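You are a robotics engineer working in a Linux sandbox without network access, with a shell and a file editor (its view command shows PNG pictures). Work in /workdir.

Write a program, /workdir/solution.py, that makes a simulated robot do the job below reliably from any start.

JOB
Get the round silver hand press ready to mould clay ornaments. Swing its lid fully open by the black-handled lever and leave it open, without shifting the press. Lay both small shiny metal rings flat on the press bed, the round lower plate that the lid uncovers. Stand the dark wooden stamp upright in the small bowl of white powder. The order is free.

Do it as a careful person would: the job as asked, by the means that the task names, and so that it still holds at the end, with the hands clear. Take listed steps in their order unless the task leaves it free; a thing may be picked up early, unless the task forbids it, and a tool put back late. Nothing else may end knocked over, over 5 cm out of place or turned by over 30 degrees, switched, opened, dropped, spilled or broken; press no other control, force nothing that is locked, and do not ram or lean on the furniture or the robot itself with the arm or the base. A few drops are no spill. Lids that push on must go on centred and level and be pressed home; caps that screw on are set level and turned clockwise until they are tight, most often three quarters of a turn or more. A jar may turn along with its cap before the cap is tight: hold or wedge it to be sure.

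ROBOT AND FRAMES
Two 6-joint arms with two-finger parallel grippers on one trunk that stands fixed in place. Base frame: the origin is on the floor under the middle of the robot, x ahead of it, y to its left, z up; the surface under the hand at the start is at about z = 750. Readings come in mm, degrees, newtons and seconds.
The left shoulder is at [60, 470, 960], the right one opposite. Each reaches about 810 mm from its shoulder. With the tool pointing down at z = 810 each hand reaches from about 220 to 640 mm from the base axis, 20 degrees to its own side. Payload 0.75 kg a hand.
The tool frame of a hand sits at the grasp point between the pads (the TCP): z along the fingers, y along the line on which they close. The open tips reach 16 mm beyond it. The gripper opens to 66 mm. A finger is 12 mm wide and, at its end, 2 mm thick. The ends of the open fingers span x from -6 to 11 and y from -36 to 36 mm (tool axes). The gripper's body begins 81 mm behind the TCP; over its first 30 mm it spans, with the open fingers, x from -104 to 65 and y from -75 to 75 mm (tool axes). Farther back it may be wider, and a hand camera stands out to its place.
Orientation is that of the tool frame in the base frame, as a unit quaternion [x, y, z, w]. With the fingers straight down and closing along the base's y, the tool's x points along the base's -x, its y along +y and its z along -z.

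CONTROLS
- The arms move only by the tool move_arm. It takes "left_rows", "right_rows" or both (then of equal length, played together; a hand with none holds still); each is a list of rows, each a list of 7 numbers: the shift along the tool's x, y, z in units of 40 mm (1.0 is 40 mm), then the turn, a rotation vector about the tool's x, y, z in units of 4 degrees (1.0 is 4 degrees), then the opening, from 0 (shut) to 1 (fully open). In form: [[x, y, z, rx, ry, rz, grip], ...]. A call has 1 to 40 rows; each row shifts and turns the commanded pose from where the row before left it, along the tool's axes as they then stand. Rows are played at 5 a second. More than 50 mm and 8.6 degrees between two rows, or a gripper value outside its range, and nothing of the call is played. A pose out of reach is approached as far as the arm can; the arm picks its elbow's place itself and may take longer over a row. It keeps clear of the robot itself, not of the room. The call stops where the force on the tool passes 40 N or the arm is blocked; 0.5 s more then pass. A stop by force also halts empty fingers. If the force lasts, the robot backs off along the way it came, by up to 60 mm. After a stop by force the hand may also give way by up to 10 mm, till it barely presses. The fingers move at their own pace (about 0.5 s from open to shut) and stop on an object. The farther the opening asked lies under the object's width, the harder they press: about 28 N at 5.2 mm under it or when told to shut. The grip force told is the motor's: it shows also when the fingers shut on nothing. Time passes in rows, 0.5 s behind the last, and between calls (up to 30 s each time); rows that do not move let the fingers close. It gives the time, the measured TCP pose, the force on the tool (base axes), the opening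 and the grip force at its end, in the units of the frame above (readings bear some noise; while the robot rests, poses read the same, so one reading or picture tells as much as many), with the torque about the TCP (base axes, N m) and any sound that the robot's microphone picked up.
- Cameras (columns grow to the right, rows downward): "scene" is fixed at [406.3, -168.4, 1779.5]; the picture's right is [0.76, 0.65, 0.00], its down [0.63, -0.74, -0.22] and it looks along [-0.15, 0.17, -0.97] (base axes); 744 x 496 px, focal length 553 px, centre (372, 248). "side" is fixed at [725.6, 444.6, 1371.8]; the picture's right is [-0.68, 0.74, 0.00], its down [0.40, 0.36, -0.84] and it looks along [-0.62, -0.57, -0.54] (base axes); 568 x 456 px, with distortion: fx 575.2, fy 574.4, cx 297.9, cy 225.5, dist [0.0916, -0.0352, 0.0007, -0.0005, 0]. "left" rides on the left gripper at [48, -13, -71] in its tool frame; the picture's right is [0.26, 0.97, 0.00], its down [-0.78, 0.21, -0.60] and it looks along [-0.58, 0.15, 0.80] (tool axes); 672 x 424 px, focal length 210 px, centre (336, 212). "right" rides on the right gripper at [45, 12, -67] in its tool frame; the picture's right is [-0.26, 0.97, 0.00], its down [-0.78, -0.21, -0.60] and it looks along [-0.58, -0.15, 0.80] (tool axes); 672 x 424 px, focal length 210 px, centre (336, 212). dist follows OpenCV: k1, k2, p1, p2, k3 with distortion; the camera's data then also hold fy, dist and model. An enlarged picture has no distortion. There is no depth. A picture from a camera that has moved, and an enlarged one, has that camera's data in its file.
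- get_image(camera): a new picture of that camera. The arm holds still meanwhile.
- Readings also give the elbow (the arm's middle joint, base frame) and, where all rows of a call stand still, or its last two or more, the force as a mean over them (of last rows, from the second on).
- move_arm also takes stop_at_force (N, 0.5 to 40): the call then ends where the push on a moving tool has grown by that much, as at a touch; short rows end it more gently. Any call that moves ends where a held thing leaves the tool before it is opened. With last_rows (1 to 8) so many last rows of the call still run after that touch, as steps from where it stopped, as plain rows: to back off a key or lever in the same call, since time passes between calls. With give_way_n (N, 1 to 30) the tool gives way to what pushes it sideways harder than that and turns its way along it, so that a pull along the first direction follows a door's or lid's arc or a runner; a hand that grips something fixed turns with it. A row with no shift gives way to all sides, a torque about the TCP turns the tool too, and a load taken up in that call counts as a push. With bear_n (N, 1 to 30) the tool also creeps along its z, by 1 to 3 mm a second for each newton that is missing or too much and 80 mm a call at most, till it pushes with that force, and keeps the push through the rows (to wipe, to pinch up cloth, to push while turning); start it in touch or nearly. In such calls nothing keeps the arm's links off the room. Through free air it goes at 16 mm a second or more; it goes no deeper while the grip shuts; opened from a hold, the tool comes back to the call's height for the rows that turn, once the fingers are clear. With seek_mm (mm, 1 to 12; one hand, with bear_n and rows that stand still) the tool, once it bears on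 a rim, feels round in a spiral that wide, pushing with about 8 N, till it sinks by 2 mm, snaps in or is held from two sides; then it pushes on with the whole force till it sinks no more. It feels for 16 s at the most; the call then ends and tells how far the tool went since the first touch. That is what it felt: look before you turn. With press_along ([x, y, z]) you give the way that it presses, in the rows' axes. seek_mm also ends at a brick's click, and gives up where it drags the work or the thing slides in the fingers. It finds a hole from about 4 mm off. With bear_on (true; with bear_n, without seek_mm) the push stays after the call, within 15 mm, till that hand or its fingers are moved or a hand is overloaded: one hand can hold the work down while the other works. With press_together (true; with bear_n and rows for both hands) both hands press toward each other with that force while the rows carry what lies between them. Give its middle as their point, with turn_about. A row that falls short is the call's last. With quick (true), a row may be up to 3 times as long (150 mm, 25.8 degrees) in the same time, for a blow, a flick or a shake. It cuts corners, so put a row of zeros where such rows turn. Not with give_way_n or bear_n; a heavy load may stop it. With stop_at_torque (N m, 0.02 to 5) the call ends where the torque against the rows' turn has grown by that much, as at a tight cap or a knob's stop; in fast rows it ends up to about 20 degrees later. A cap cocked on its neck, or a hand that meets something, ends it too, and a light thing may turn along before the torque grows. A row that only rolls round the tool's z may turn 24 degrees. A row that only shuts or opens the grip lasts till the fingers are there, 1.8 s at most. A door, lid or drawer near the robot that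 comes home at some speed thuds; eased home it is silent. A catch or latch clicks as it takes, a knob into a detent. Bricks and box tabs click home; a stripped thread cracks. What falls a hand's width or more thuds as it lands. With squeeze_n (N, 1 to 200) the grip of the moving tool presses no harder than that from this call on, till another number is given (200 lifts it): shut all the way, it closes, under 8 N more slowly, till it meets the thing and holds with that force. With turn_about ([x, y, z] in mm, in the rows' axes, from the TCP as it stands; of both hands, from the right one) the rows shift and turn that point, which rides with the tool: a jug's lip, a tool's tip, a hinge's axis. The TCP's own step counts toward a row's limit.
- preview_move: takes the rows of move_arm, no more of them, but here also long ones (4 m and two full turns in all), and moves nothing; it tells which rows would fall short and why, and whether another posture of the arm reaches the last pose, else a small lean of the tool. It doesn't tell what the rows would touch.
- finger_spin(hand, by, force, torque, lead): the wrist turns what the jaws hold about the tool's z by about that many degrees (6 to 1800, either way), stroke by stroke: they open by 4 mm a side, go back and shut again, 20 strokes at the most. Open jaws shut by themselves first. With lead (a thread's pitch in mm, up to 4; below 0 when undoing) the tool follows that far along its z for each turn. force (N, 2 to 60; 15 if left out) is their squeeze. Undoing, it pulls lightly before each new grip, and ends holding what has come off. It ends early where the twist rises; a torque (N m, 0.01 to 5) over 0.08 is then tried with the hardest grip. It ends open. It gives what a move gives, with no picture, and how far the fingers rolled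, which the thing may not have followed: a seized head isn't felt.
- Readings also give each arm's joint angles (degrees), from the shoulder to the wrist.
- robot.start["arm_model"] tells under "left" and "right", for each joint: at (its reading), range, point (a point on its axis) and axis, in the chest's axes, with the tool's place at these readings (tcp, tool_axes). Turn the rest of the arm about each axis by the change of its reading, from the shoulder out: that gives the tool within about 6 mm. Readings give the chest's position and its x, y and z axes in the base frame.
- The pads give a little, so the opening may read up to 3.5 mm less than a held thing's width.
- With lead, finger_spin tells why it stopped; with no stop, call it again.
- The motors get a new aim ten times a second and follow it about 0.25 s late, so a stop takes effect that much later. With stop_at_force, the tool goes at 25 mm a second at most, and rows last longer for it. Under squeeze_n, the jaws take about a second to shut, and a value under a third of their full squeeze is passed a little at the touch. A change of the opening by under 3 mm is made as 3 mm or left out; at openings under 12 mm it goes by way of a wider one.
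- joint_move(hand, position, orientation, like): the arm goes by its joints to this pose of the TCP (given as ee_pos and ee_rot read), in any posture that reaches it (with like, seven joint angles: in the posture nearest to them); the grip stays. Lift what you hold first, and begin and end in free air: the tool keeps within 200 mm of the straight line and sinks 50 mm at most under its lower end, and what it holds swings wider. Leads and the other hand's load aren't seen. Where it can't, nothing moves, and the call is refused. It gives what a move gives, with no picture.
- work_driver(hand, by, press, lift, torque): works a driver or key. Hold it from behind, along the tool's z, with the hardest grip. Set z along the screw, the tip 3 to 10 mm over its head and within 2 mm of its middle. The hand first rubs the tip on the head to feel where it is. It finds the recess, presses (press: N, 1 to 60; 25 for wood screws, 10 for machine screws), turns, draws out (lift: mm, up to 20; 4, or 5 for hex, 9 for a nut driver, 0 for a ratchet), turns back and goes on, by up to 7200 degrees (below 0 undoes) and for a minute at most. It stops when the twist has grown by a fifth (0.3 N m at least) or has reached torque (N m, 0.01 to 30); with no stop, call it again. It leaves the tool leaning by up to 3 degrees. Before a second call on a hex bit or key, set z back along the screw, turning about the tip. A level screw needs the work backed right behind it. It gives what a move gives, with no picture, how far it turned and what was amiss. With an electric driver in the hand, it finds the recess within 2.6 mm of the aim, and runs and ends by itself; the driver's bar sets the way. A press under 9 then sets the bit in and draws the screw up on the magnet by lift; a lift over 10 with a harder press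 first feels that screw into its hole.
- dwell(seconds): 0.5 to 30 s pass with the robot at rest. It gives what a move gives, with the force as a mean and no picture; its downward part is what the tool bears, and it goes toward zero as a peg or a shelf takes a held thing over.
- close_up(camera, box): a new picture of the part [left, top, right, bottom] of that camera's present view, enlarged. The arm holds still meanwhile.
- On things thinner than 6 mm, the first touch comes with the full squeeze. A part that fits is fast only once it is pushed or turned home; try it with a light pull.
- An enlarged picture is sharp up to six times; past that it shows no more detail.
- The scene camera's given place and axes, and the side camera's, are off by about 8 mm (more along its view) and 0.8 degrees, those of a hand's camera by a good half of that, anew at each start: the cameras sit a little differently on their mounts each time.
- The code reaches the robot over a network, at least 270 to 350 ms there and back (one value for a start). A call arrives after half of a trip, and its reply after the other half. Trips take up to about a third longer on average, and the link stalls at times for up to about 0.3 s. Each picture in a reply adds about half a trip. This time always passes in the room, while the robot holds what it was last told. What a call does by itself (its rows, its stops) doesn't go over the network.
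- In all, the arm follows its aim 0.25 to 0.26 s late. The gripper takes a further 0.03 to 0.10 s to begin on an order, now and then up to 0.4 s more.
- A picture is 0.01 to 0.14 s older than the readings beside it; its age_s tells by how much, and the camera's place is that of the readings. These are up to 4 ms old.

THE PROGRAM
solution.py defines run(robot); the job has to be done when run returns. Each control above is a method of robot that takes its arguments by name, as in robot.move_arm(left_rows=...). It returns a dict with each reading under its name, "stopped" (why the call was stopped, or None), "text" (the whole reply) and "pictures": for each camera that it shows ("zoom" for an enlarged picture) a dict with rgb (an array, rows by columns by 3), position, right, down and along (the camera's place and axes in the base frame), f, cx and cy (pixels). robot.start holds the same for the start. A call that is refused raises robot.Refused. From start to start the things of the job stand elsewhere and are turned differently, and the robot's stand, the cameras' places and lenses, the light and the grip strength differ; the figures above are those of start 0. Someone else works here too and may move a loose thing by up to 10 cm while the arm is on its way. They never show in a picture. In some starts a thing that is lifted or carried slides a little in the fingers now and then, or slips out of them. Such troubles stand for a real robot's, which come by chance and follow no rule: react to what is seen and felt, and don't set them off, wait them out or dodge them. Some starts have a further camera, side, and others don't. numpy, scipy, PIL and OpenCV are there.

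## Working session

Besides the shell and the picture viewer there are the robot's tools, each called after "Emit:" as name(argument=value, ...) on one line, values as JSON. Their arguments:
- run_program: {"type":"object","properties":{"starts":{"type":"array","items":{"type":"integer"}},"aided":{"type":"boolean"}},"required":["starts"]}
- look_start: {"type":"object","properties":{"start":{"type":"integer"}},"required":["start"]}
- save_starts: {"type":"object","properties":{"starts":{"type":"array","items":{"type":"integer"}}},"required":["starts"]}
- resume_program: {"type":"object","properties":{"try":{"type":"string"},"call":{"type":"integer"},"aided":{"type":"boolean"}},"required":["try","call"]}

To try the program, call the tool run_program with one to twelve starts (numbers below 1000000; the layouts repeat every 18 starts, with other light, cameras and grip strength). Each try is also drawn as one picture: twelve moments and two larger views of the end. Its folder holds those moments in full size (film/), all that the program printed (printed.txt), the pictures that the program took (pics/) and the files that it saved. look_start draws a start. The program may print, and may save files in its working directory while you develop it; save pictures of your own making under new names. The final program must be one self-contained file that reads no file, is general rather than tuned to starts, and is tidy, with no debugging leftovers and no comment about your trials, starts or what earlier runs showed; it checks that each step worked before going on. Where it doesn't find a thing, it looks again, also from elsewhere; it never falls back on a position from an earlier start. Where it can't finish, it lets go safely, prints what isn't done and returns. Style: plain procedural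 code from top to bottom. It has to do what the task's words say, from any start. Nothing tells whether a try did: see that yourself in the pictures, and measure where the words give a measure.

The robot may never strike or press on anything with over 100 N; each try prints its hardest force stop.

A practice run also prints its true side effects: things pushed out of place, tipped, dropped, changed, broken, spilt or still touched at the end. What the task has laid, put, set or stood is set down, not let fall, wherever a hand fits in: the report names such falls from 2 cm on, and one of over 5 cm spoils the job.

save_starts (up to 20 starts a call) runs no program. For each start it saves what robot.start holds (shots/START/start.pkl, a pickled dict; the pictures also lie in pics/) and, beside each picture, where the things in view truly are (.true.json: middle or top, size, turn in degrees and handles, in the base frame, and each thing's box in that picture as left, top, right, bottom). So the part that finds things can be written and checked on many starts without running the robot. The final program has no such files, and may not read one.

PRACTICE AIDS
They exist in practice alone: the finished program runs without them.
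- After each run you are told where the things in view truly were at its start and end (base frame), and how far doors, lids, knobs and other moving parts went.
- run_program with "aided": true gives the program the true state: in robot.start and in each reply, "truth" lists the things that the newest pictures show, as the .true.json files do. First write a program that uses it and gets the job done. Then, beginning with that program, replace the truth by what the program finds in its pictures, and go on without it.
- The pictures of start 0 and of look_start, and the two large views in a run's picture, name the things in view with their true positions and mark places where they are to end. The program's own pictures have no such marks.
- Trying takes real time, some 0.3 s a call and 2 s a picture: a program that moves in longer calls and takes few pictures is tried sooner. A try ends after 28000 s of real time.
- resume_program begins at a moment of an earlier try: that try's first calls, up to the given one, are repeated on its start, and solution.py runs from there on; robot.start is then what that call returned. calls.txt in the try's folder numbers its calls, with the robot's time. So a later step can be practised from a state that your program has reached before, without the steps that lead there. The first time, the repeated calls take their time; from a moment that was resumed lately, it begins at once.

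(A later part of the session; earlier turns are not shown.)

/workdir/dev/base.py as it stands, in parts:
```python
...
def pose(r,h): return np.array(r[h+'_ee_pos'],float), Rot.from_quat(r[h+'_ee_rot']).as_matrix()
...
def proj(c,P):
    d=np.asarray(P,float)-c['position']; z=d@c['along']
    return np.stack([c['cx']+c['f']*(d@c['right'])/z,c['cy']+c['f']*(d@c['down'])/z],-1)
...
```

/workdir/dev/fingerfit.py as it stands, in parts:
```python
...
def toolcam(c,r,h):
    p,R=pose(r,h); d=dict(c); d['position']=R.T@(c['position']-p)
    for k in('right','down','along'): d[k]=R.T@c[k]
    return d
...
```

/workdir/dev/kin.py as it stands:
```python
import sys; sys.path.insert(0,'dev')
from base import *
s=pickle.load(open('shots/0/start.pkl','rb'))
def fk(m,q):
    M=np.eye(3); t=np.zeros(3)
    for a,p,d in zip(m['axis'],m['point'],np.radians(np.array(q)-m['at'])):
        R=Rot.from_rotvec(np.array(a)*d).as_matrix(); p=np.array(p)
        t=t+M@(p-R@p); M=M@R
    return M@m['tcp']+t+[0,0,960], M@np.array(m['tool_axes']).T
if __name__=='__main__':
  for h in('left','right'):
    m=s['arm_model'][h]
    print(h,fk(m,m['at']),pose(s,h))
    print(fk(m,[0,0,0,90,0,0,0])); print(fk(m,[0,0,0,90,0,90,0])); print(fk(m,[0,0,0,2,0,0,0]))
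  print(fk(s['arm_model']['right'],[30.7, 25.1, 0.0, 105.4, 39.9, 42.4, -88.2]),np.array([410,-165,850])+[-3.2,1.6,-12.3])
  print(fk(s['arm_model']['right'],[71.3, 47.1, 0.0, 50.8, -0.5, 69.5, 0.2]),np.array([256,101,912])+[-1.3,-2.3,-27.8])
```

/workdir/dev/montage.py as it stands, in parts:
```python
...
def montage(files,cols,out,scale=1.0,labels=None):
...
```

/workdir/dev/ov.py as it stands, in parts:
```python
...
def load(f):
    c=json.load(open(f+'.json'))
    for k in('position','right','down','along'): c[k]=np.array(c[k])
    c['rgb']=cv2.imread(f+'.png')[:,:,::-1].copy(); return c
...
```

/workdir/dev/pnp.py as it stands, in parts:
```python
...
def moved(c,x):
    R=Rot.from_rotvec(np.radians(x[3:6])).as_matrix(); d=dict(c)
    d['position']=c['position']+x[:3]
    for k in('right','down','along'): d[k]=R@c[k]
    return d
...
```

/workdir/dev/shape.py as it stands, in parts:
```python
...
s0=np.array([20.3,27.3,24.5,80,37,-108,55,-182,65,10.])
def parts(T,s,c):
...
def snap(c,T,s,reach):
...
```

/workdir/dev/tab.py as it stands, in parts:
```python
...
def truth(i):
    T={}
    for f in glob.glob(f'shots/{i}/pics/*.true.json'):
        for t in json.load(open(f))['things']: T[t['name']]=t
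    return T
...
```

View /workdir/dev/m1.png

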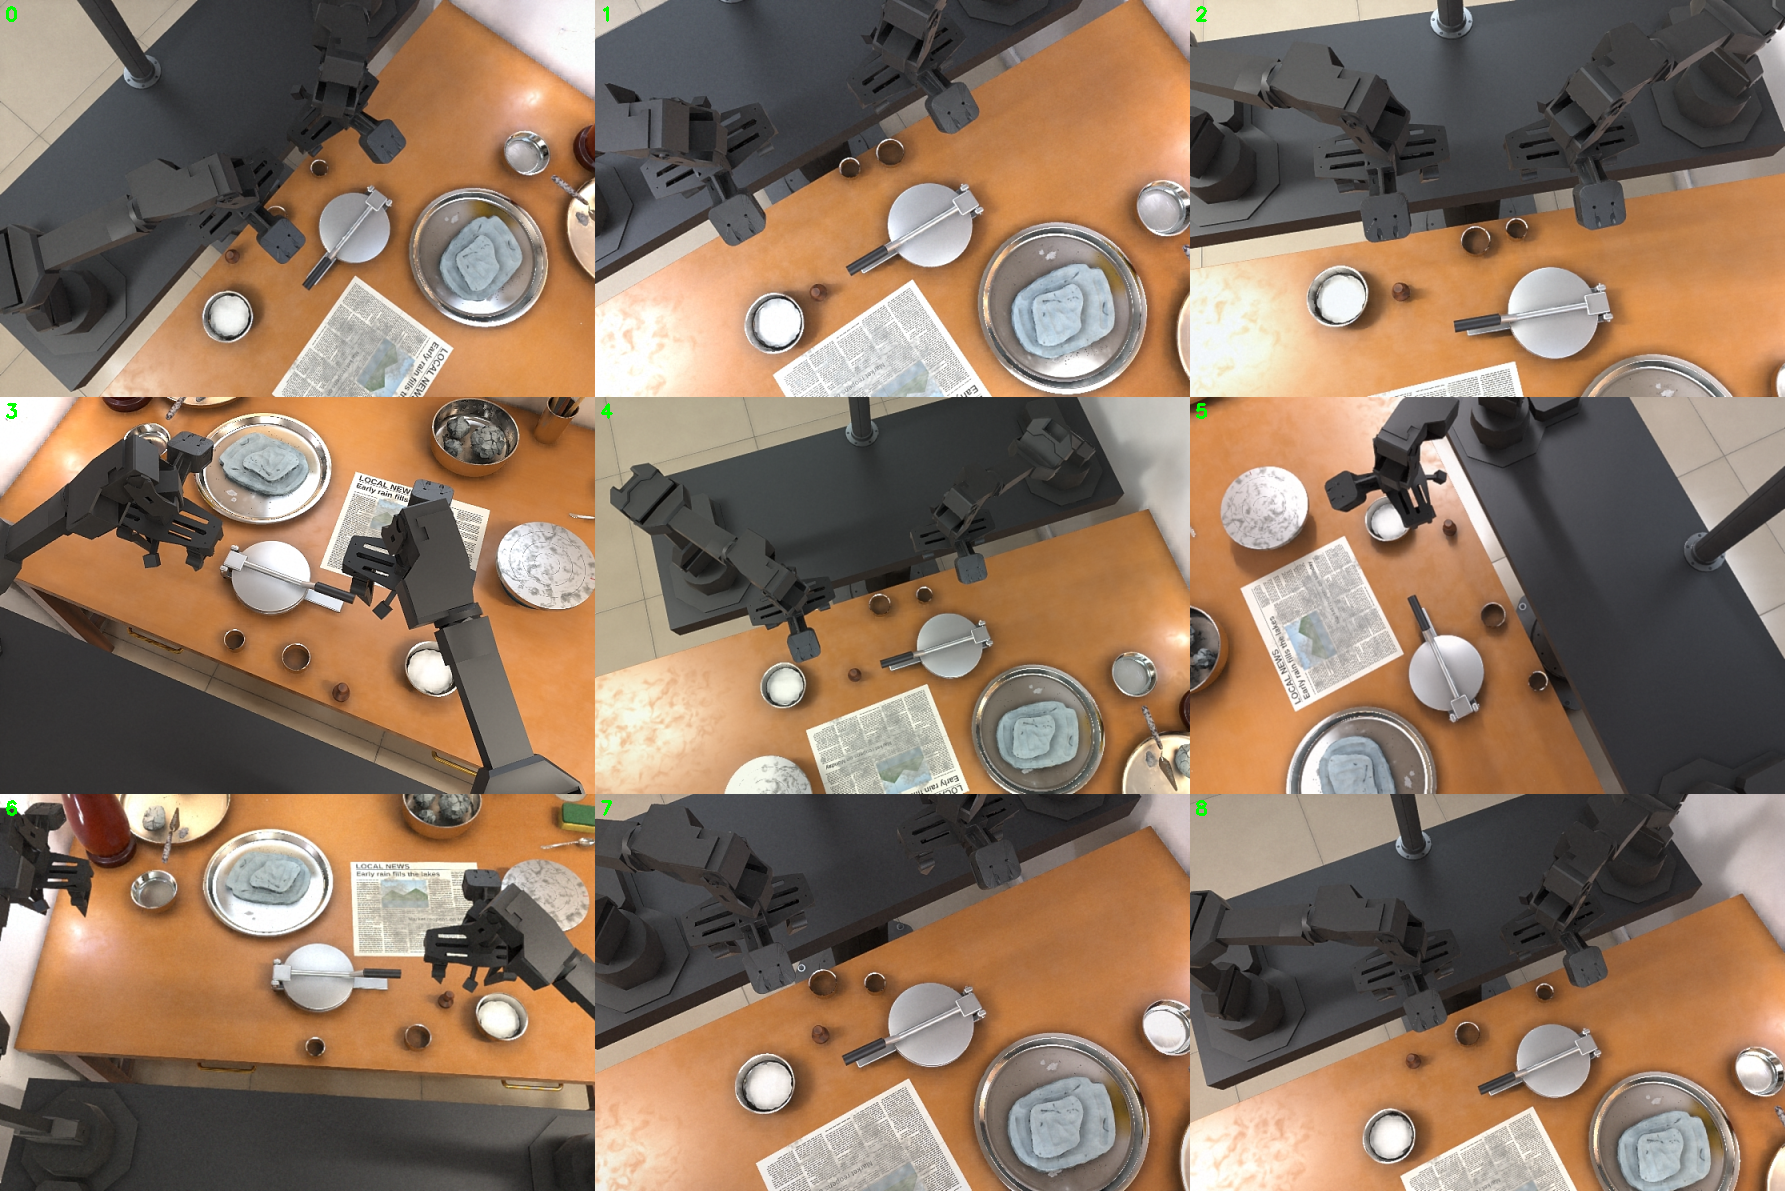

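```bash
cd /workdir; cat > dev/shape2.py <<'E'
import sys; sys.path.insert(0,'dev')
from shape import *
V=pickle.load(open('dev/V.pkl','rb')); s=s0.copy(); TT={k:truth(k) for k in(0,1,12)}
X=np.array([v[4] for v in V]); n=len(V)
for reach in(4,3,2):
    S=[snap(moved(v[3],x),TT[v[0]],s,reach) for v,x in zip(V,X)]
    m=len(S[0][2])
    def res(z):
        s=z[:10]; X=z[10:].reshape(n,6); out=[]
        for v,x,(q,nn,ok) in zip(V,X,S):
            d=moved(v[3],x); e=((proj(d,parts(TT[v[0]],s,d)[0])-q)*nn).sum(1)*ok/(reach/5); e=np.nan_to_num(e)
            out.append(np.sign(e)*np.sqrt(np.log1p(e*e)))
        return np.concatenate(out)
    J=lil_matrix((n*m,10+6*n)); J[:,:10]=1
    for k in range(n): J[k*m:k*m+m,10+6*k:16+6*k]=1
    r=least_squares(res,np.r_[s,X.ravel()],jac_sparsity=J,max_nfev=12,x_scale='jac'); s=r.x[:10]; X=r.x[10:].reshape(n,6)
    print(dict(zip(names,np.round(s,2))),flush=True)
pickle.dump([(v[0],v[1],v[2],v[3],x) for v,x in zip(V,X)],open('dev/V.pkl','wb'))
for v,x in zip(V,X): print(v[0],v[1],np.array(v[2][v[1]+'_joint angles']),np.array(v[2][v[1]+'_ee_pos']),x)
ims=[]
for k in range(0,n,6):
    v=V[k]; im=v[3]['rgb'][:,:,::-1].copy(); d=moved(v[3],X[k]); P=parts(TT[v[0]],s,d)[0]
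    for u in proj(d,P[(P-d['position'])@d['along']>20]): cv2.circle(im,tuple(np.round((u-.5)*16).astype(int).tolist()),10,(0,255,0),-1,cv2.LINE_AA,4)
    ims.append(im)
montage(ims,3,'dev/m1.png',1)
E
time python3 dev/shape2.py
```

```text
{'rs': np.float64(19.71), 'rm': np.float64(26.91), 'zr': np.float64(26.47), 'rl': np.float64(81.36), 'zl': np.float64(34.88), 'hy0': np.float64(-105.28), 'hz0': np.float64(59.92), 'hy1': np.float64(-179.71), 'hz1': np.float64(63.84), 'hr': np.float64(10.07)}
{'rs': np.float64(19.66), 'rm': np.float64(26.93), 'zr': np.float64(26.62), 'rl': np.float64(81.42), 'zl': np.float64(34.86), 'hy0': np.float64(-102.77), 'hz0': np.float64(60.03), 'hy1': np.float64(-179.55), 'hz1': np.float64(63.94), 'hr': np.float64(10.04)}
{'rs': np.float64(19.64), 'rm': np.float64(26.95), 'zr': np.float64(26.66), 'rl': np.float64(81.4), 'zl': np.float64(34.91), 'hy0': np.float64(-101.1), 'hz0': np.float64(59.99), 'hy1': np.float64(-179.56), 'hz1': np.float64(64.0), 'hr': np.float64(10.03)}
0 right [39.7 13.4  0.  93.5  0.5 73.  -0.4] [ 377.6 -203.5  951.1] [-13.3  -1.4  14.3   3.4   0.9  -5.8]
0 right [53.6 13.2  0.  98.9  0.1 52.4 -0.3] [ 331.2 -101.2  932.8] [-15.8  -5.6  12.4   3.8   2.2  -6.1]
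0 right [65.2 28.   0.  74.7 -0.2 52.2  0.1] [299.6  48.3 950.6] [-13.8  -9.8  11.2   3.8   3.7  -5.3]
0 right [51.6 33.7  0.  70.6  0.1 64.9  0.2] [397.9 -43.8 906.2] [-14.6  -4.6  13.2   3.6   2.   -5.8]
0 right [ 35.3  -2.1   0.  125.3   0.4  57.2  -0.6] [ 302.5 -296.6  898.1] [-14.6   0.3  14.6   3.2   0.3  -6.6]
0 right [55.3 10.5  0.  94.3 -9.8 57.1 29.2] [ 348.9 -103.1  979.9] [-17.8   0.1  11.5   4.3   2.5  -5.3]
0 right [ 68.3  14.6   0.  103.2 -53.3  55.1  98.1] [350.3 -97.2 955.7] [-20.1   4.3   2.3   4.9   3.3  -4.2]
0 right [ 70.2  23.2   0.   96.6 -53.8  55.8  10.4] [349.  -61.5 923.2] [-17.3 -13.5   1.3   5.    3.   -4.1]
0 right [ 68.5  16.4   0.  104.  -53.1  55.1  97.4] [346.3 -99.9 936.5] [-20.4   3.8   2.2   4.9   3.1  -4.4]
0 right [ 69.   18.5   0.  100.9 -53.3  55.1 172.7] [349.6 -83.7 937.3] [-7.9  7.1 11.8  5.2  3.6 -4.2]
0 right [ 67.6  16.2   0.  102.  -51.7  55.7  81.8] [353.5 -97.  946.9] [-21.3   1.9   1.7   4.9   3.1  -4.3]
0 left [39.9 13.   0.  93.3  0.6 73.6  0. ] [376.2 203.5 954.8] [ 6.1 -0.3 -6.5 -3.3 -0.2 -3.2]
0 left [53.4 12.7  0.  99.   0.5 52.4 -0.5] [332.  102.  936.1] [ 6.4 -4.9 -1.9 -2.4 -0.4 -2.8]
0 left [65.  28.1  0.  74.1 -0.1 52.6  0.2] [301.8 -48.5 952.9] [ 6.8 -8.1 -0.5 -2.1 -0.4 -2.9]
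0 left [53.8 32.9  0.  67.3  0.1 49.9  0.1] [418.6 -20.5 952.5] [ 8.3 -4.6  0.4 -1.8 -1.2 -2.9]
0 left [51.2 33.5  0.  71.1  0.1 64.4  0.1] [400.2  45.8 905.5] [ 6.7 -3.9 -3.6 -2.6 -0.3 -3.1]
0 left [ 35.2  -2.9   0.  126.3   0.8  56.5  -0.7] [300.2 298.  897.8] [ 7.4 -2.3 -8.4 -3.1 -0.7 -2.7]
0 left [55.2 10.4  0.  94.  -9.4 57.5 29.1] [348.9 102.9 982.3] [ 7.  -0.6 -0.6 -2.   0.1 -3.4]
0 left [ 68.1  14.1   0.  103.5 -53.2  55.1  97.9] [350.9  99.1 958.3] [ 2.4  6.1 -1.5  0.6  2.1 -3.4]
0 left [ 69.9  23.    0.   96.5 -53.4  56.   10.2] [350.2  63.1 924.1] [ 4.1 -5.7 -2.2  1.   2.5 -3. ]
0 left [ 64.4  18.5   0.  105.8 -83.   29.5  50.5] [379.9  28.4 949.4] [ 2.5 -3.7  3.6  1.8  1.3 -2.6]
0 left [ 68.2  16.2   0.  104.1 -53.2  55.1  97.8] [348.7 101.9 937.9] [ 2.   5.8 -0.3  0.6  2.3 -3.3]
0 left [ 67.7  16.2   0.  101.8 -51.7  55.7  82. ] [353.3  96.2 947.6] [ 3.9  4.4  0.3  0.5  2.3 -3.3]
1 right [40.4 12.8  0.  94.3  0.3 72.9  0.2] [ 372.6 -202.4  951.5] [-3.2 -0.9  8.6  6.2  3.3 -6.1]
1 right [53.7 13.   0.  98.7  0.3 53.  -0.2] [ 330.2 -101.2  935.5] [-4.7 -0.7  9.4  5.7  4.7 -6.7]
1 right [65.4 27.5  0.  75.1 -0.2 52.5  0.4] [297.4  46.3 951.8] [-2.5 -4.4 11.3  5.1  6.4 -5.6]
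1 right [53.9 32.8  0.  68.1  0.1 49.6 -0.2] [416.5  19.5 949.2] [-1.3 -6.7  9.4  6.4  5.4 -5.3]
1 right [51.2 33.7  0.  71.   0.1 64.8 -0.1] [399.6 -46.8 903.8] [-2.8 -2.6  9.8  5.8  4.6 -6.1]
1 right [ 35.4  -2.4   0.  125.9   0.5  57.   -0.4] [ 300.  -297.5  897. ] [-5.2  4.1  8.6  5.7  2.2 -7.9]
1 right [55.4 10.8  0.  93.3 -9.5 57.8 29. ] [ 348.9 -100.7  982.6] [-4.2 -1.1 10.6  6.   5.2 -5.6]
1 right [ 67.9  14.    0.  103.3 -52.4  54.9  97. ] [351.  -99.  957.9] [-4.8 -4.7  3.3  5.4  5.8 -6. ]
1 right [ 64.5  18.6   0.  105.6 -82.   29.5  49.4] [378.8 -27.8 947.2] [ -3.3 -13.7  -1.7   5.3   6.3  -6.1]
1 right [ 68.4  16.3   0.  104.  -52.8  55.4  97.1] [ 346.9 -101.3  936.7] [-5.  -4.2  3.3  5.2  5.6 -6.4]
1 right [ 68.9  18.5   0.  101.3 -53.4  55.  174.8] [349.6 -85.7 935.5] [ 4.2 -9.9  1.3  5.2  5.7 -6.4]
1 right [ 67.8  16.3   0.  101.7 -51.5  56.   81.6] [352.1 -96.4 946.9] [-6.  -4.3  2.5  5.3  5.6 -6.2]
1 left [39.9 13.9  0.  92.4  0.7 73.7 -0.1] [378.9 200.2 952.6] [-3.6 -6.   0.8 -2.1  0.8  5.4]
1 left [53.8 13.9  0.  98.2  0.5 52.8  0.1] [331.1  98.2 931.6] [-5.  -6.3  2.2 -2.6  2.1  5.5]
1 left [65.1 28.1  0.  74.2 -0.3 52.8  0.2] [301.2 -47.7 951.8] [-5.7 -5.5  2.8 -2.6  3.4  5. ]
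1 left [53.9 32.3  0.  68.4  0.2 49.7 -0.1] [416.1 -18.2 952.2] [-4.9 -6.2  2.4 -3.2  2.9  4.8]
1 left [50.9 33.5  0.  70.6  0.4 64.9 -0.3] [402.7  46.8 908.5] [-4.8 -5.9  1.7 -2.6  1.9  5.4]
1 left [ 35.8  -2.4   0.  125.8   0.8  57.    0.1] [298.5 294.9 897.1] [-3.  -7.8  1.  -1.9  0.6  6. ]
1 left [55.2 10.6  0.  94.2 -9.8 57.3 29.5] [349.3 103.5 979.3] [-2.9 -6.5  2.9 -3.4  2.2  5.1]
1 left [ 67.7  14.1   0.  103.2 -52.4  54.8  97. ] [352.2  98.9 957.2] [-0.  -5.4  2.2 -4.8  2.   4.1]
1 left [ 70.1  23.2   0.   96.1 -53.3  56.2  10. ] [349.4  61.2 924.5] [-5.5 -1.2 -5.1 -4.7  2.   4.2]
1 left [ 64.4  18.7   0.  105.3 -81.6  29.5  49.1] [379.9  26.9 948.8] [-4.4 -2.8 -3.5 -4.7  3.7  3.4]
1 left [ 68.3  16.3   0.  104.  -52.8  55.1  97.5] [347.6 101.2 937.2] [ 0.2 -4.9  1.4 -4.7  1.8  4.1]
1 left [ 68.9  18.6   0.  100.9 -53.   55.1 172.2] [349.5  84.3 936.2] [ 4.8 -0.2  4.7 -4.4  2.   4.3]
1 left [ 67.9  16.3   0.  101.8 -51.8  56.   82.2] [352.2  95.9 947.2] [-1.3 -5.9  0.5 -4.7  1.8  4.2]
12 right [40.  13.5  0.  93.1  0.4 73.3  0. ] [ 377.6 -201.4  952.3] [ 8.7 -2.7  2.3 -0.5  1.1 -2.4]
12 right [53.7 13.8  0.  98.   0.3 53.3 -0.1] [331.5 -99.4 932.5] [ 8.6 -1.4  2.9 -0.1  1.5 -2.5]
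12 right [65.1 28.2  0.  73.5 -0.1 53.5 -0.2] [301.1  48.6 953.8] [ 9.3 -1.   4.   0.   1.8 -2.3]
12 right [53.9 32.4  0.  68.1  0.2 49.8 -0.4] [416.5  19.2 953.3] [ 8.7 -2.2  2.8  0.4  2.  -2.2]
12 right [51.3 32.8  0.  71.7  0.2 64.5 -0.2] [397.9 -46.8 909.1] [ 8.  -1.6  2.3 -0.2  1.3 -2.5]
12 right [ 35.4  -2.6   0.  126.    0.6  57.3  -0.4] [ 298.9 -298.3  897.7] [ 6.2 -3.9  4.6 -0.6  1.2 -2.5]
12 right [55.4 10.8  0.  93.4 -9.8 58.  29.4] [ 349.3 -101.8  982. ] [ 9.2 -3.7  3.   0.2  1.3 -2.6]
12 right [ 68.1  14.2   0.  103.1 -52.9  55.2  97.3] [350.8 -98.1 958.1] [ 9.6 -6.1  3.8  1.5  0.  -2.7]
12 right [ 70.   23.4   0.   95.8 -53.   56.2   9.6] [350.4 -60.8 924.1] [ 9.5  0.8  6.7  1.6  0.3 -2.4]
12 right [ 68.4  16.3   0.  104.2 -53.2  55.   97.4] [ 347.1 -101.1  936.6] [10.  -5.8  4.3  1.5 -0.  -2.7]
12 right [ 68.9  18.5   0.  100.7 -52.9  55.3 175. ] [349.7 -84.1 937.5] [ 5.6 -5.5  0.7  1.4  0.3 -2.8]
12 right [ 67.7  16.5   0.  101.6 -51.7  55.9  82.2] [353.4 -95.8 946.4] [10.  -4.9  5.   1.4  0.1 -2.7]
12 left [39.8 13.   0.  93.9  0.6 73.2  0.1] [375.7 204.4 952.3] [ 2.9 -4.4 -7.5 -1.6 -2.3 -2. ]
12 left [53.9 13.   0.  98.1  0.1 53.1  0.1] [330.9  98.5 939. ] [ 3.  -7.8 -3.7 -1.8 -2.  -1.6]
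12 left [65.  27.5  0.  74.5  0.  52.9  0.3] [300.5 -46.6 955.3] [  2.  -11.   -2.9  -2.   -1.9  -1.6]
12 left [53.9 32.5  0.  68.1  0.3 49.5  0. ] [416.4 -19.5 952.7] [ 3.3 -9.6 -1.6 -1.4 -2.6 -1.4]
12 left [51.4 33.2  0.  71.2  0.  64.5  0.2] [398.7  45.3 907.9] [ 3.  -7.  -5.5 -1.8 -2.  -1.7]
12 left [55.1 10.7  0.  93.3 -9.5 58.1 28.8] [350.5 102.6 983.3] [ 3.8 -5.5 -3.6 -1.5 -1.8 -2.3]
12 left [ 67.9  14.1   0.  103.1 -52.8  55.1  97.3] [352.1  98.7 958.9] [-1.6 -2.  -1.4 -0.1  0.6 -3.3]
12 left [ 69.9  23.3   0.   96.  -53.   56.2   9.9] [350.6  62.1 923.4] [ -0.  -10.4  -3.5  -0.2   0.7  -3.7]
12 left [ 64.   18.2   0.  105.7 -82.2  28.7  49.4] [380.7  28.4 949.8] [-4.6 -9.6  0.1  0.8  0.7 -3.6]
12 left [ 68.3  16.2   0.  104.  -53.   55.3  97.2] [348.1 101.3 938.1] [-1.3 -0.9 -1.  -0.2  0.7 -3.4]
12 left [ 68.8  18.4   0.  100.9 -53.2  55.3 175.2] [350.1  85.1 937.2] [-7.5 -0.7 -5.4  0.   1.3 -3.3]
12 left [ 67.7  16.1   0.  101.8 -51.8  55.8  82.4] [353.3  96.5 948.5] [ 0.  -1.6 -0.7 -0.3  0.6 -3.5]
real	0m22.847s
user	0m27.151s
sys	0m0.603s
```

View /workdir/dev/m1.png

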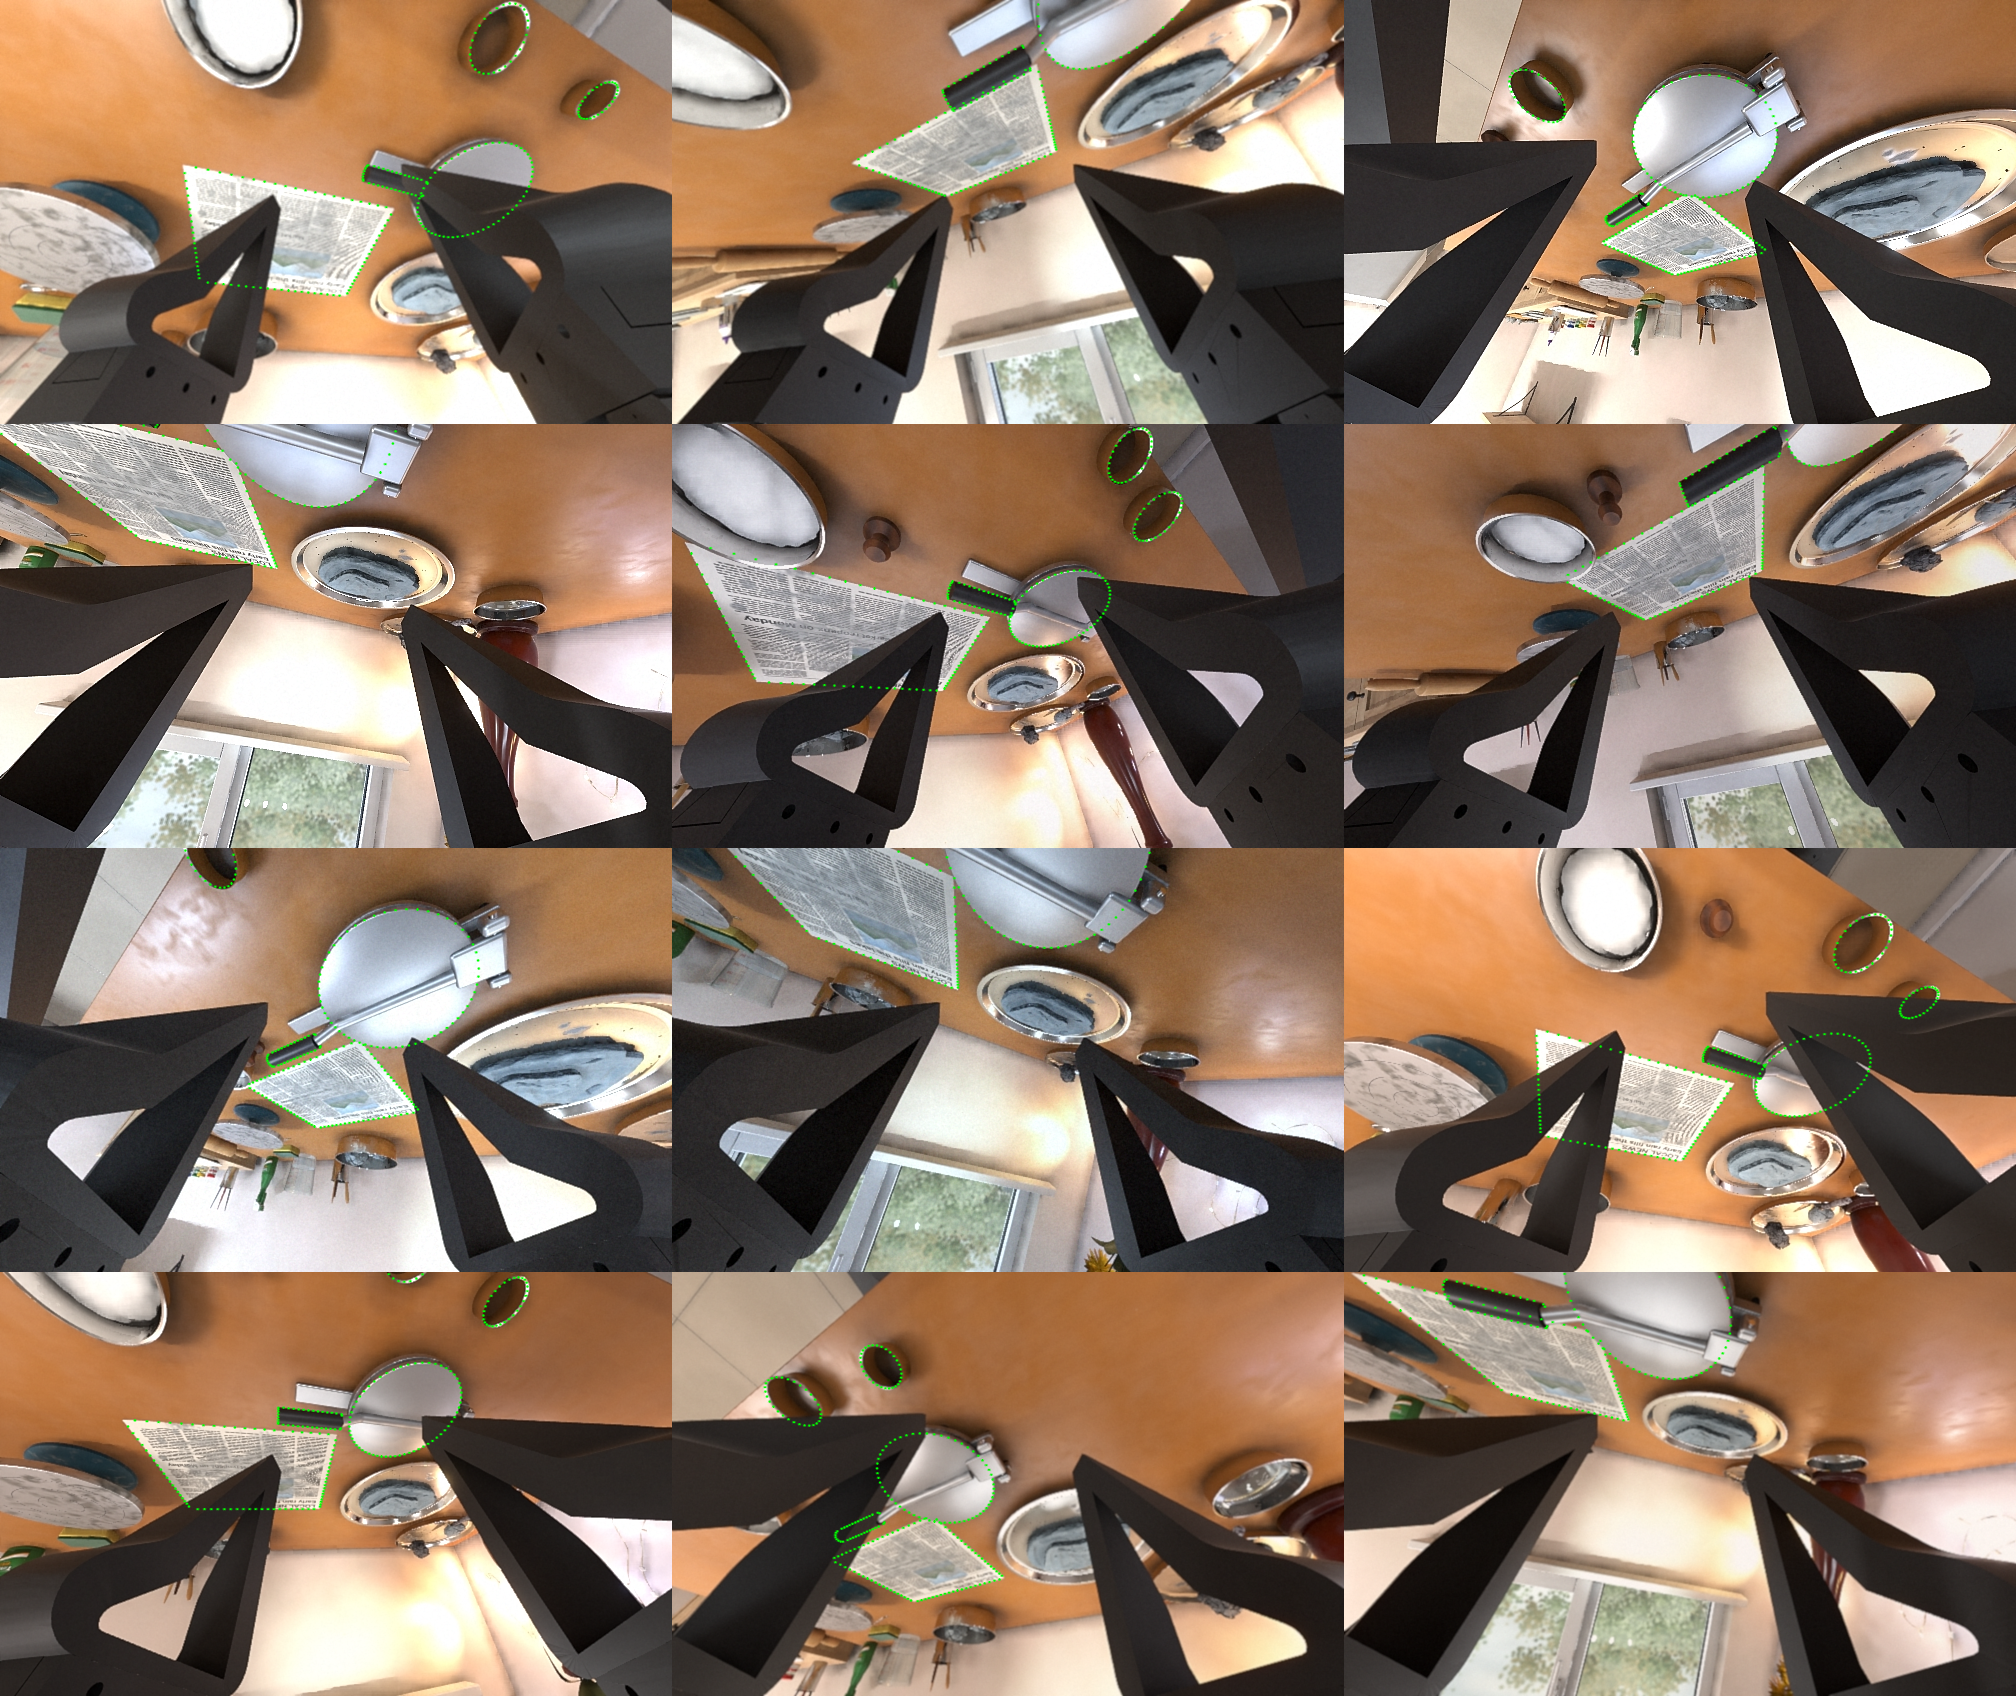

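```bash
cd /workdir; cat > dev/armfit.py <<'E'
import sys; sys.path.insert(0,'dev')
from pnp import *
from fingerfit import toolcam
from kin import fk
V=pickle.load(open('dev/V.pkl','rb'))
def axes(m,q):
    M=np.eye(3); t=np.zeros(3); out=[]
    for a,p,d in zip(m['axis'],m['point'],np.radians(np.array(q)-m['at'])):
        p=np.array(p); out.append((M@a,M@p+t+[0,0,960])); R=Rot.from_rotvec(np.array(a)*d).as_matrix()
        t=t+M@(p-R@p); M=M@R
    return out
for mode in('off','off+sag','wrist+sag','off+sag+gain'):
  print(mode)
  for st in(0,1,12):
    S=pickle.load(open(f'shots/{st}/start.pkl','rb'))
    for h in('right','left'):
        m=S['arm_model'][h]; W=[v for v in V if v[0]==st and v[1]==h]
        def res(z,raw=False):
            out=[]
            for _,_,r,c,x in W:
                q=np.array(r[h+'_joint angles']); p0,R0=fk(m,q); A=axes(m,q)
                dq=np.zeros(7); dq[[0,1,3,4,5,6]]=z[:6]
                g=p0-100*R0[:,2]
                for j,k in((1,12),(3,13),(4,14),(5,15)): dq[j]+=z[k]*(np.cross(g-A[j][1],[0,0,-1])@A[j][0])/(400 if j<4 else 100)
                dq[[0,1,3,4,5,6]]+=z[16:22]*(q-[55,15,0,95,0,55,30])[[0,1,3,4,5,6]]/100
                p1,R1=fk(m,q+dq); t=toolcam(c,r,h); p,R=pose(r,h); dR=R1@R0.T
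                pos=p+p1-p0+dR@R@(t['position']+z[6:9]); rot=Rot.from_matrix(dR@R@Rot.from_rotvec(np.radians(z[9:12])).as_matrix()@R.T).as_rotvec(degrees=True)
                out.append(np.r_[pos-c['position']-x[:3],(rot-x[3:])*4])
            if raw: return np.array(out)
            sd=np.r_[[.01 if 'wrist' in mode else 1.5]*3,4,4,4,5,5,5,.5,.5,.5,[1 if 'sag' in mode else .001]*4,[2 if 'gain' in mode else .001]*6]
            return np.r_[np.ravel(out),z/sd]
        r=least_squares(res,np.zeros(22),loss='soft_l1'); e=res(r.x,True)
        print(st,h,'off',r.x[:6],'cam',r.x[6:12],'sag',r.x[12:16],'gain',r.x[16:],'rms',np.sqrt((e**2).mean(0))/[1,1,1,4,4,4])
E
python3 dev/armfit.py
```

```text
off
0 right off [-0.7 -0.9  1.1  3.5 -1.9  4. ] cam [ 11.5   2.2 -13.6   0.3   0.    0. ] sag [ 0.  0.  0. -0.] gain [ 0.  0. -0. -0.  0.  0.] rms [0.5 0.9 0.6 0.1 0.1 0.1]
0 left off [-0.2 -0.7  0.9  2.3 -2.3 -4.1] cam [-6.   4.   5.3  0.1  0.   0. ] sag [ 0.  0. -0. -0.] gain [ 0.  0. -0.  0. -0. -0.] rms [0.6 0.8 1.1 0.1 0.1 0.1]
1 right off [-2.  -1.2  0.8  7.1 -1.2  2.2] cam [ 2.9 -1.4 -4.1 -0.  -0.   0. ] sag [0. 0. 0. 0.] gain [ 0.  0. -0. -0.  0.  0.] rms [1.  1.3 1.2 0.1 0.1 0.1]
1 left off [-0.3 -0.4  0.1  2.1 -0.7  4.6] cam [ 0.3 -1.4  1.2  0.1  0.1 -0. ] sag [0. 0. 0. 0.] gain [ 0.  0. -0. -0.  0.  0.] rms [0.4 0.7 0.7 0.1 0.1 0.1]
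12 right off [-0.6  0.1 -0.9  0.3  1.4  1.9] cam [-2.7 -5.8  2.3 -0.3  0.3  0.1] sag [-0. -0. -0.  0.] gain [-0. -0.  0.  0.  0. -0.] rms [0.7 0.6 1.  0.3 0.3 0.3]
12 left off [ 0.6 -0.4  0.9  0.3 -2.9 -1.6] cam [-4.8  2.2  4.  -0.5 -0.2  0. ] sag [ 0.  0. -0. -0.] gain [ 0.  0. -0.  0.  0. -0.] rms [0.6 0.8 0.7 0.2 0.1 0.1]
off+sag
0 right off [-0.7 -1.2  0.9  3.5 -1.9  4. ] cam [ 11.5   2.2 -13.6   0.3   0.    0. ] sag [ 0.2  0.3  0.1 -0.3] gain [ 0.  0. -0. -0.  0.  0.] rms [0.6 0.9 0.4 0.1 0.1 0.1]
0 left off [-0.2 -1.   0.7  2.3 -2.3 -4.1] cam [-6.   3.9  5.3  0.2  0.1  0. ] sag [ 0.2  0.4 -0.  -0.3] gain [ 0.  0. -0.  0. -0. -0.] rms [0.5 0.8 1.1 0.1 0.1 0.1]
1 right off [-2.  -1.4  0.6  6.9 -1.2  2.2] cam [ 2.5 -1.2 -4.  -0.1 -0.1  0. ] sag [ 0.2  0.5  0.5 -0. ] gain [ 0.  0. -0. -0.  0.  0.] rms [1.  1.2 1.1 0.2 0.1 0.1]
1 left off [-0.3 -0.8  0.1  2.1 -0.6  4.5] cam [ 0.2 -1.4  1.4  0.1  0.  -0. ] sag [0.3 0.  0.2 0.1] gain [ 0.  0. -0. -0.  0. -0.] rms [0.4 0.7 0.5 0.1 0.1 0.1]
12 right off [-0.6  0.  -0.5  0.4  1.4  1.8] cam [-2.7 -6.   2.3 -0.3  0.3  0.1] sag [ 0.  -0.6 -0.2  0.5] gain [-0. -0.  0.  0.  0. -0.] rms [0.7 0.6 1.  0.3 0.3 0.2]
12 left off [ 0.6 -0.8  1.   0.3 -2.9 -1.6] cam [-4.7  2.2  3.9 -0.5 -0.1  0. ] sag [ 0.4 -0.  -0.1 -0.5] gain [ 0.  0. -0.  0.  0. -0.] rms [0.6 0.8 0.5 0.2 0.2 0.1]
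wrist+sag
0 right off [-0.  -0.   0.   3.2 -1.4  4.6] cam [ 10.4  -1.5 -11.7   0.3  -0.    0.1] sag [-0.8  1.1  0.3 -0.8] gain [-0.  0. -0. -0. -0. -0.] rms [2.  1.9 1.7 0.3 0.2 0.2]
0 left off [-0.  -0.  -0.   2.2 -2.1 -3.8] cam [-5.9  5.   5.4  0.2  0.1  0. ] sag [-0.6  1.1  0.1 -0.6] gain [-0.  0. -0.  0. -0. -0.] rms [0.6 0.9 1.2 0.2 0.1 0.1]
1 right off [-0.  -0.  -0.   6.6 -0.5  4.1] cam [  1.  -14.1  -5.    0.3  -0.1   0.1] sag [-0.5  0.1  0.2 -2. ] gain [-0.  0. -0. -0. -0. -0.] rms [8.4 4.9 3.1 0.5 0.3 0.1]
1 left off [-0.  -0.  -0.   1.9 -0.5  4.9] cam [ 0.   0.4  1.5  0.1 -0.  -0. ] sag [-0.3  0.   0.3 -0.1] gain [-0.  0. -0. -0. -0. -0.] rms [1.3 0.7 1.1 0.1 0.2 0.1]
12 right off [-0.   0.  -0.   0.2  1.8  2.3] cam [-3.3 -9.1  4.4 -0.2  0.3  0.1] sag [ 0.  -1.5  0.1  0.3] gain [-0. -0.  0. -0.  0. -0.] rms [1.7 1.3 1.7 0.2 0.3 0.3]
12 left off [ 0.  -0.   0.   0.5 -3.3 -2.1] cam [-4.  -0.9  1.  -0.4 -0.2  0. ] sag [-0.1  1.3 -0.3 -0.2] gain [ 0.  0. -0.  0.  0. -0.] rms [1.6 2.4 1.7 0.1 0.1 0.1]
off+sag+gain
0 right off [-0.7 -1.   1.   3.5 -1.8  3.9] cam [ 11.5   2.3 -12.5   0.3   0.    0. ] sag [-0.1  0.1  0.  -0.4] gain [ 0.9  0.5 -0.2 -0.1  0.2  0. ] rms [0.5 0.6 0.5 0.1 0.1 0.1]
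0 left off [-0.2 -0.4  1.   2.3 -2.3 -4.1] cam [-6.2  3.8  5.6  0.2  0.1  0. ] sag [-0.4  0.   0.2 -0.6] gain [ 0.3  0.5 -0.8  0.1 -0.3 -0.1] rms [0.4 0.7 0.9 0.1 0.1 0.1]
1 right off [-2.1 -0.7  1.2  7.1 -1.3  2.1] cam [ 2.4 -0.6 -3.6 -0.  -0.1  0. ] sag [-0.7 -0.1  0.1 -0.4] gain [ 1.   0.7 -1.3 -0.1  0.3  0.3] rms [0.7 0.8 0.9 0.2 0.1 0.2]
1 left off [-0.3 -0.6  0.1  2.1 -0.6  4.5] cam [ 0.2 -1.6  2.   0.   0.  -0. ] sag [0.  0.1 0.1 0. ] gain [ 0.5  0.4 -0.2 -0.2  0.7 -0.1] rms [0.4 0.5 0.4 0.1 0.1 0.1]
12 right off [-0.6 -0.2 -0.7  0.3  1.3  1.9] cam [-2.6 -6.1  1.9 -0.3  0.2  0.1] sag [ 0.3 -0.3 -0.1  0.7] gain [-0.7 -0.2  0.5  0.   0.7 -0.1] rms [0.7 0.6 1.  0.3 0.3 0.2]
12 left off [ 0.6 -0.6  0.9  0.2 -2.9 -1.6] cam [-4.7  2.1  4.5 -0.5 -0.1  0. ] sag [ 0.1  0.1  0.4 -0.5] gain [ 0.3  0.3 -0.3  0.1  0.2 -0.3] rms [0.6 0.7 0.4 0.2 0.1 0.1]
```

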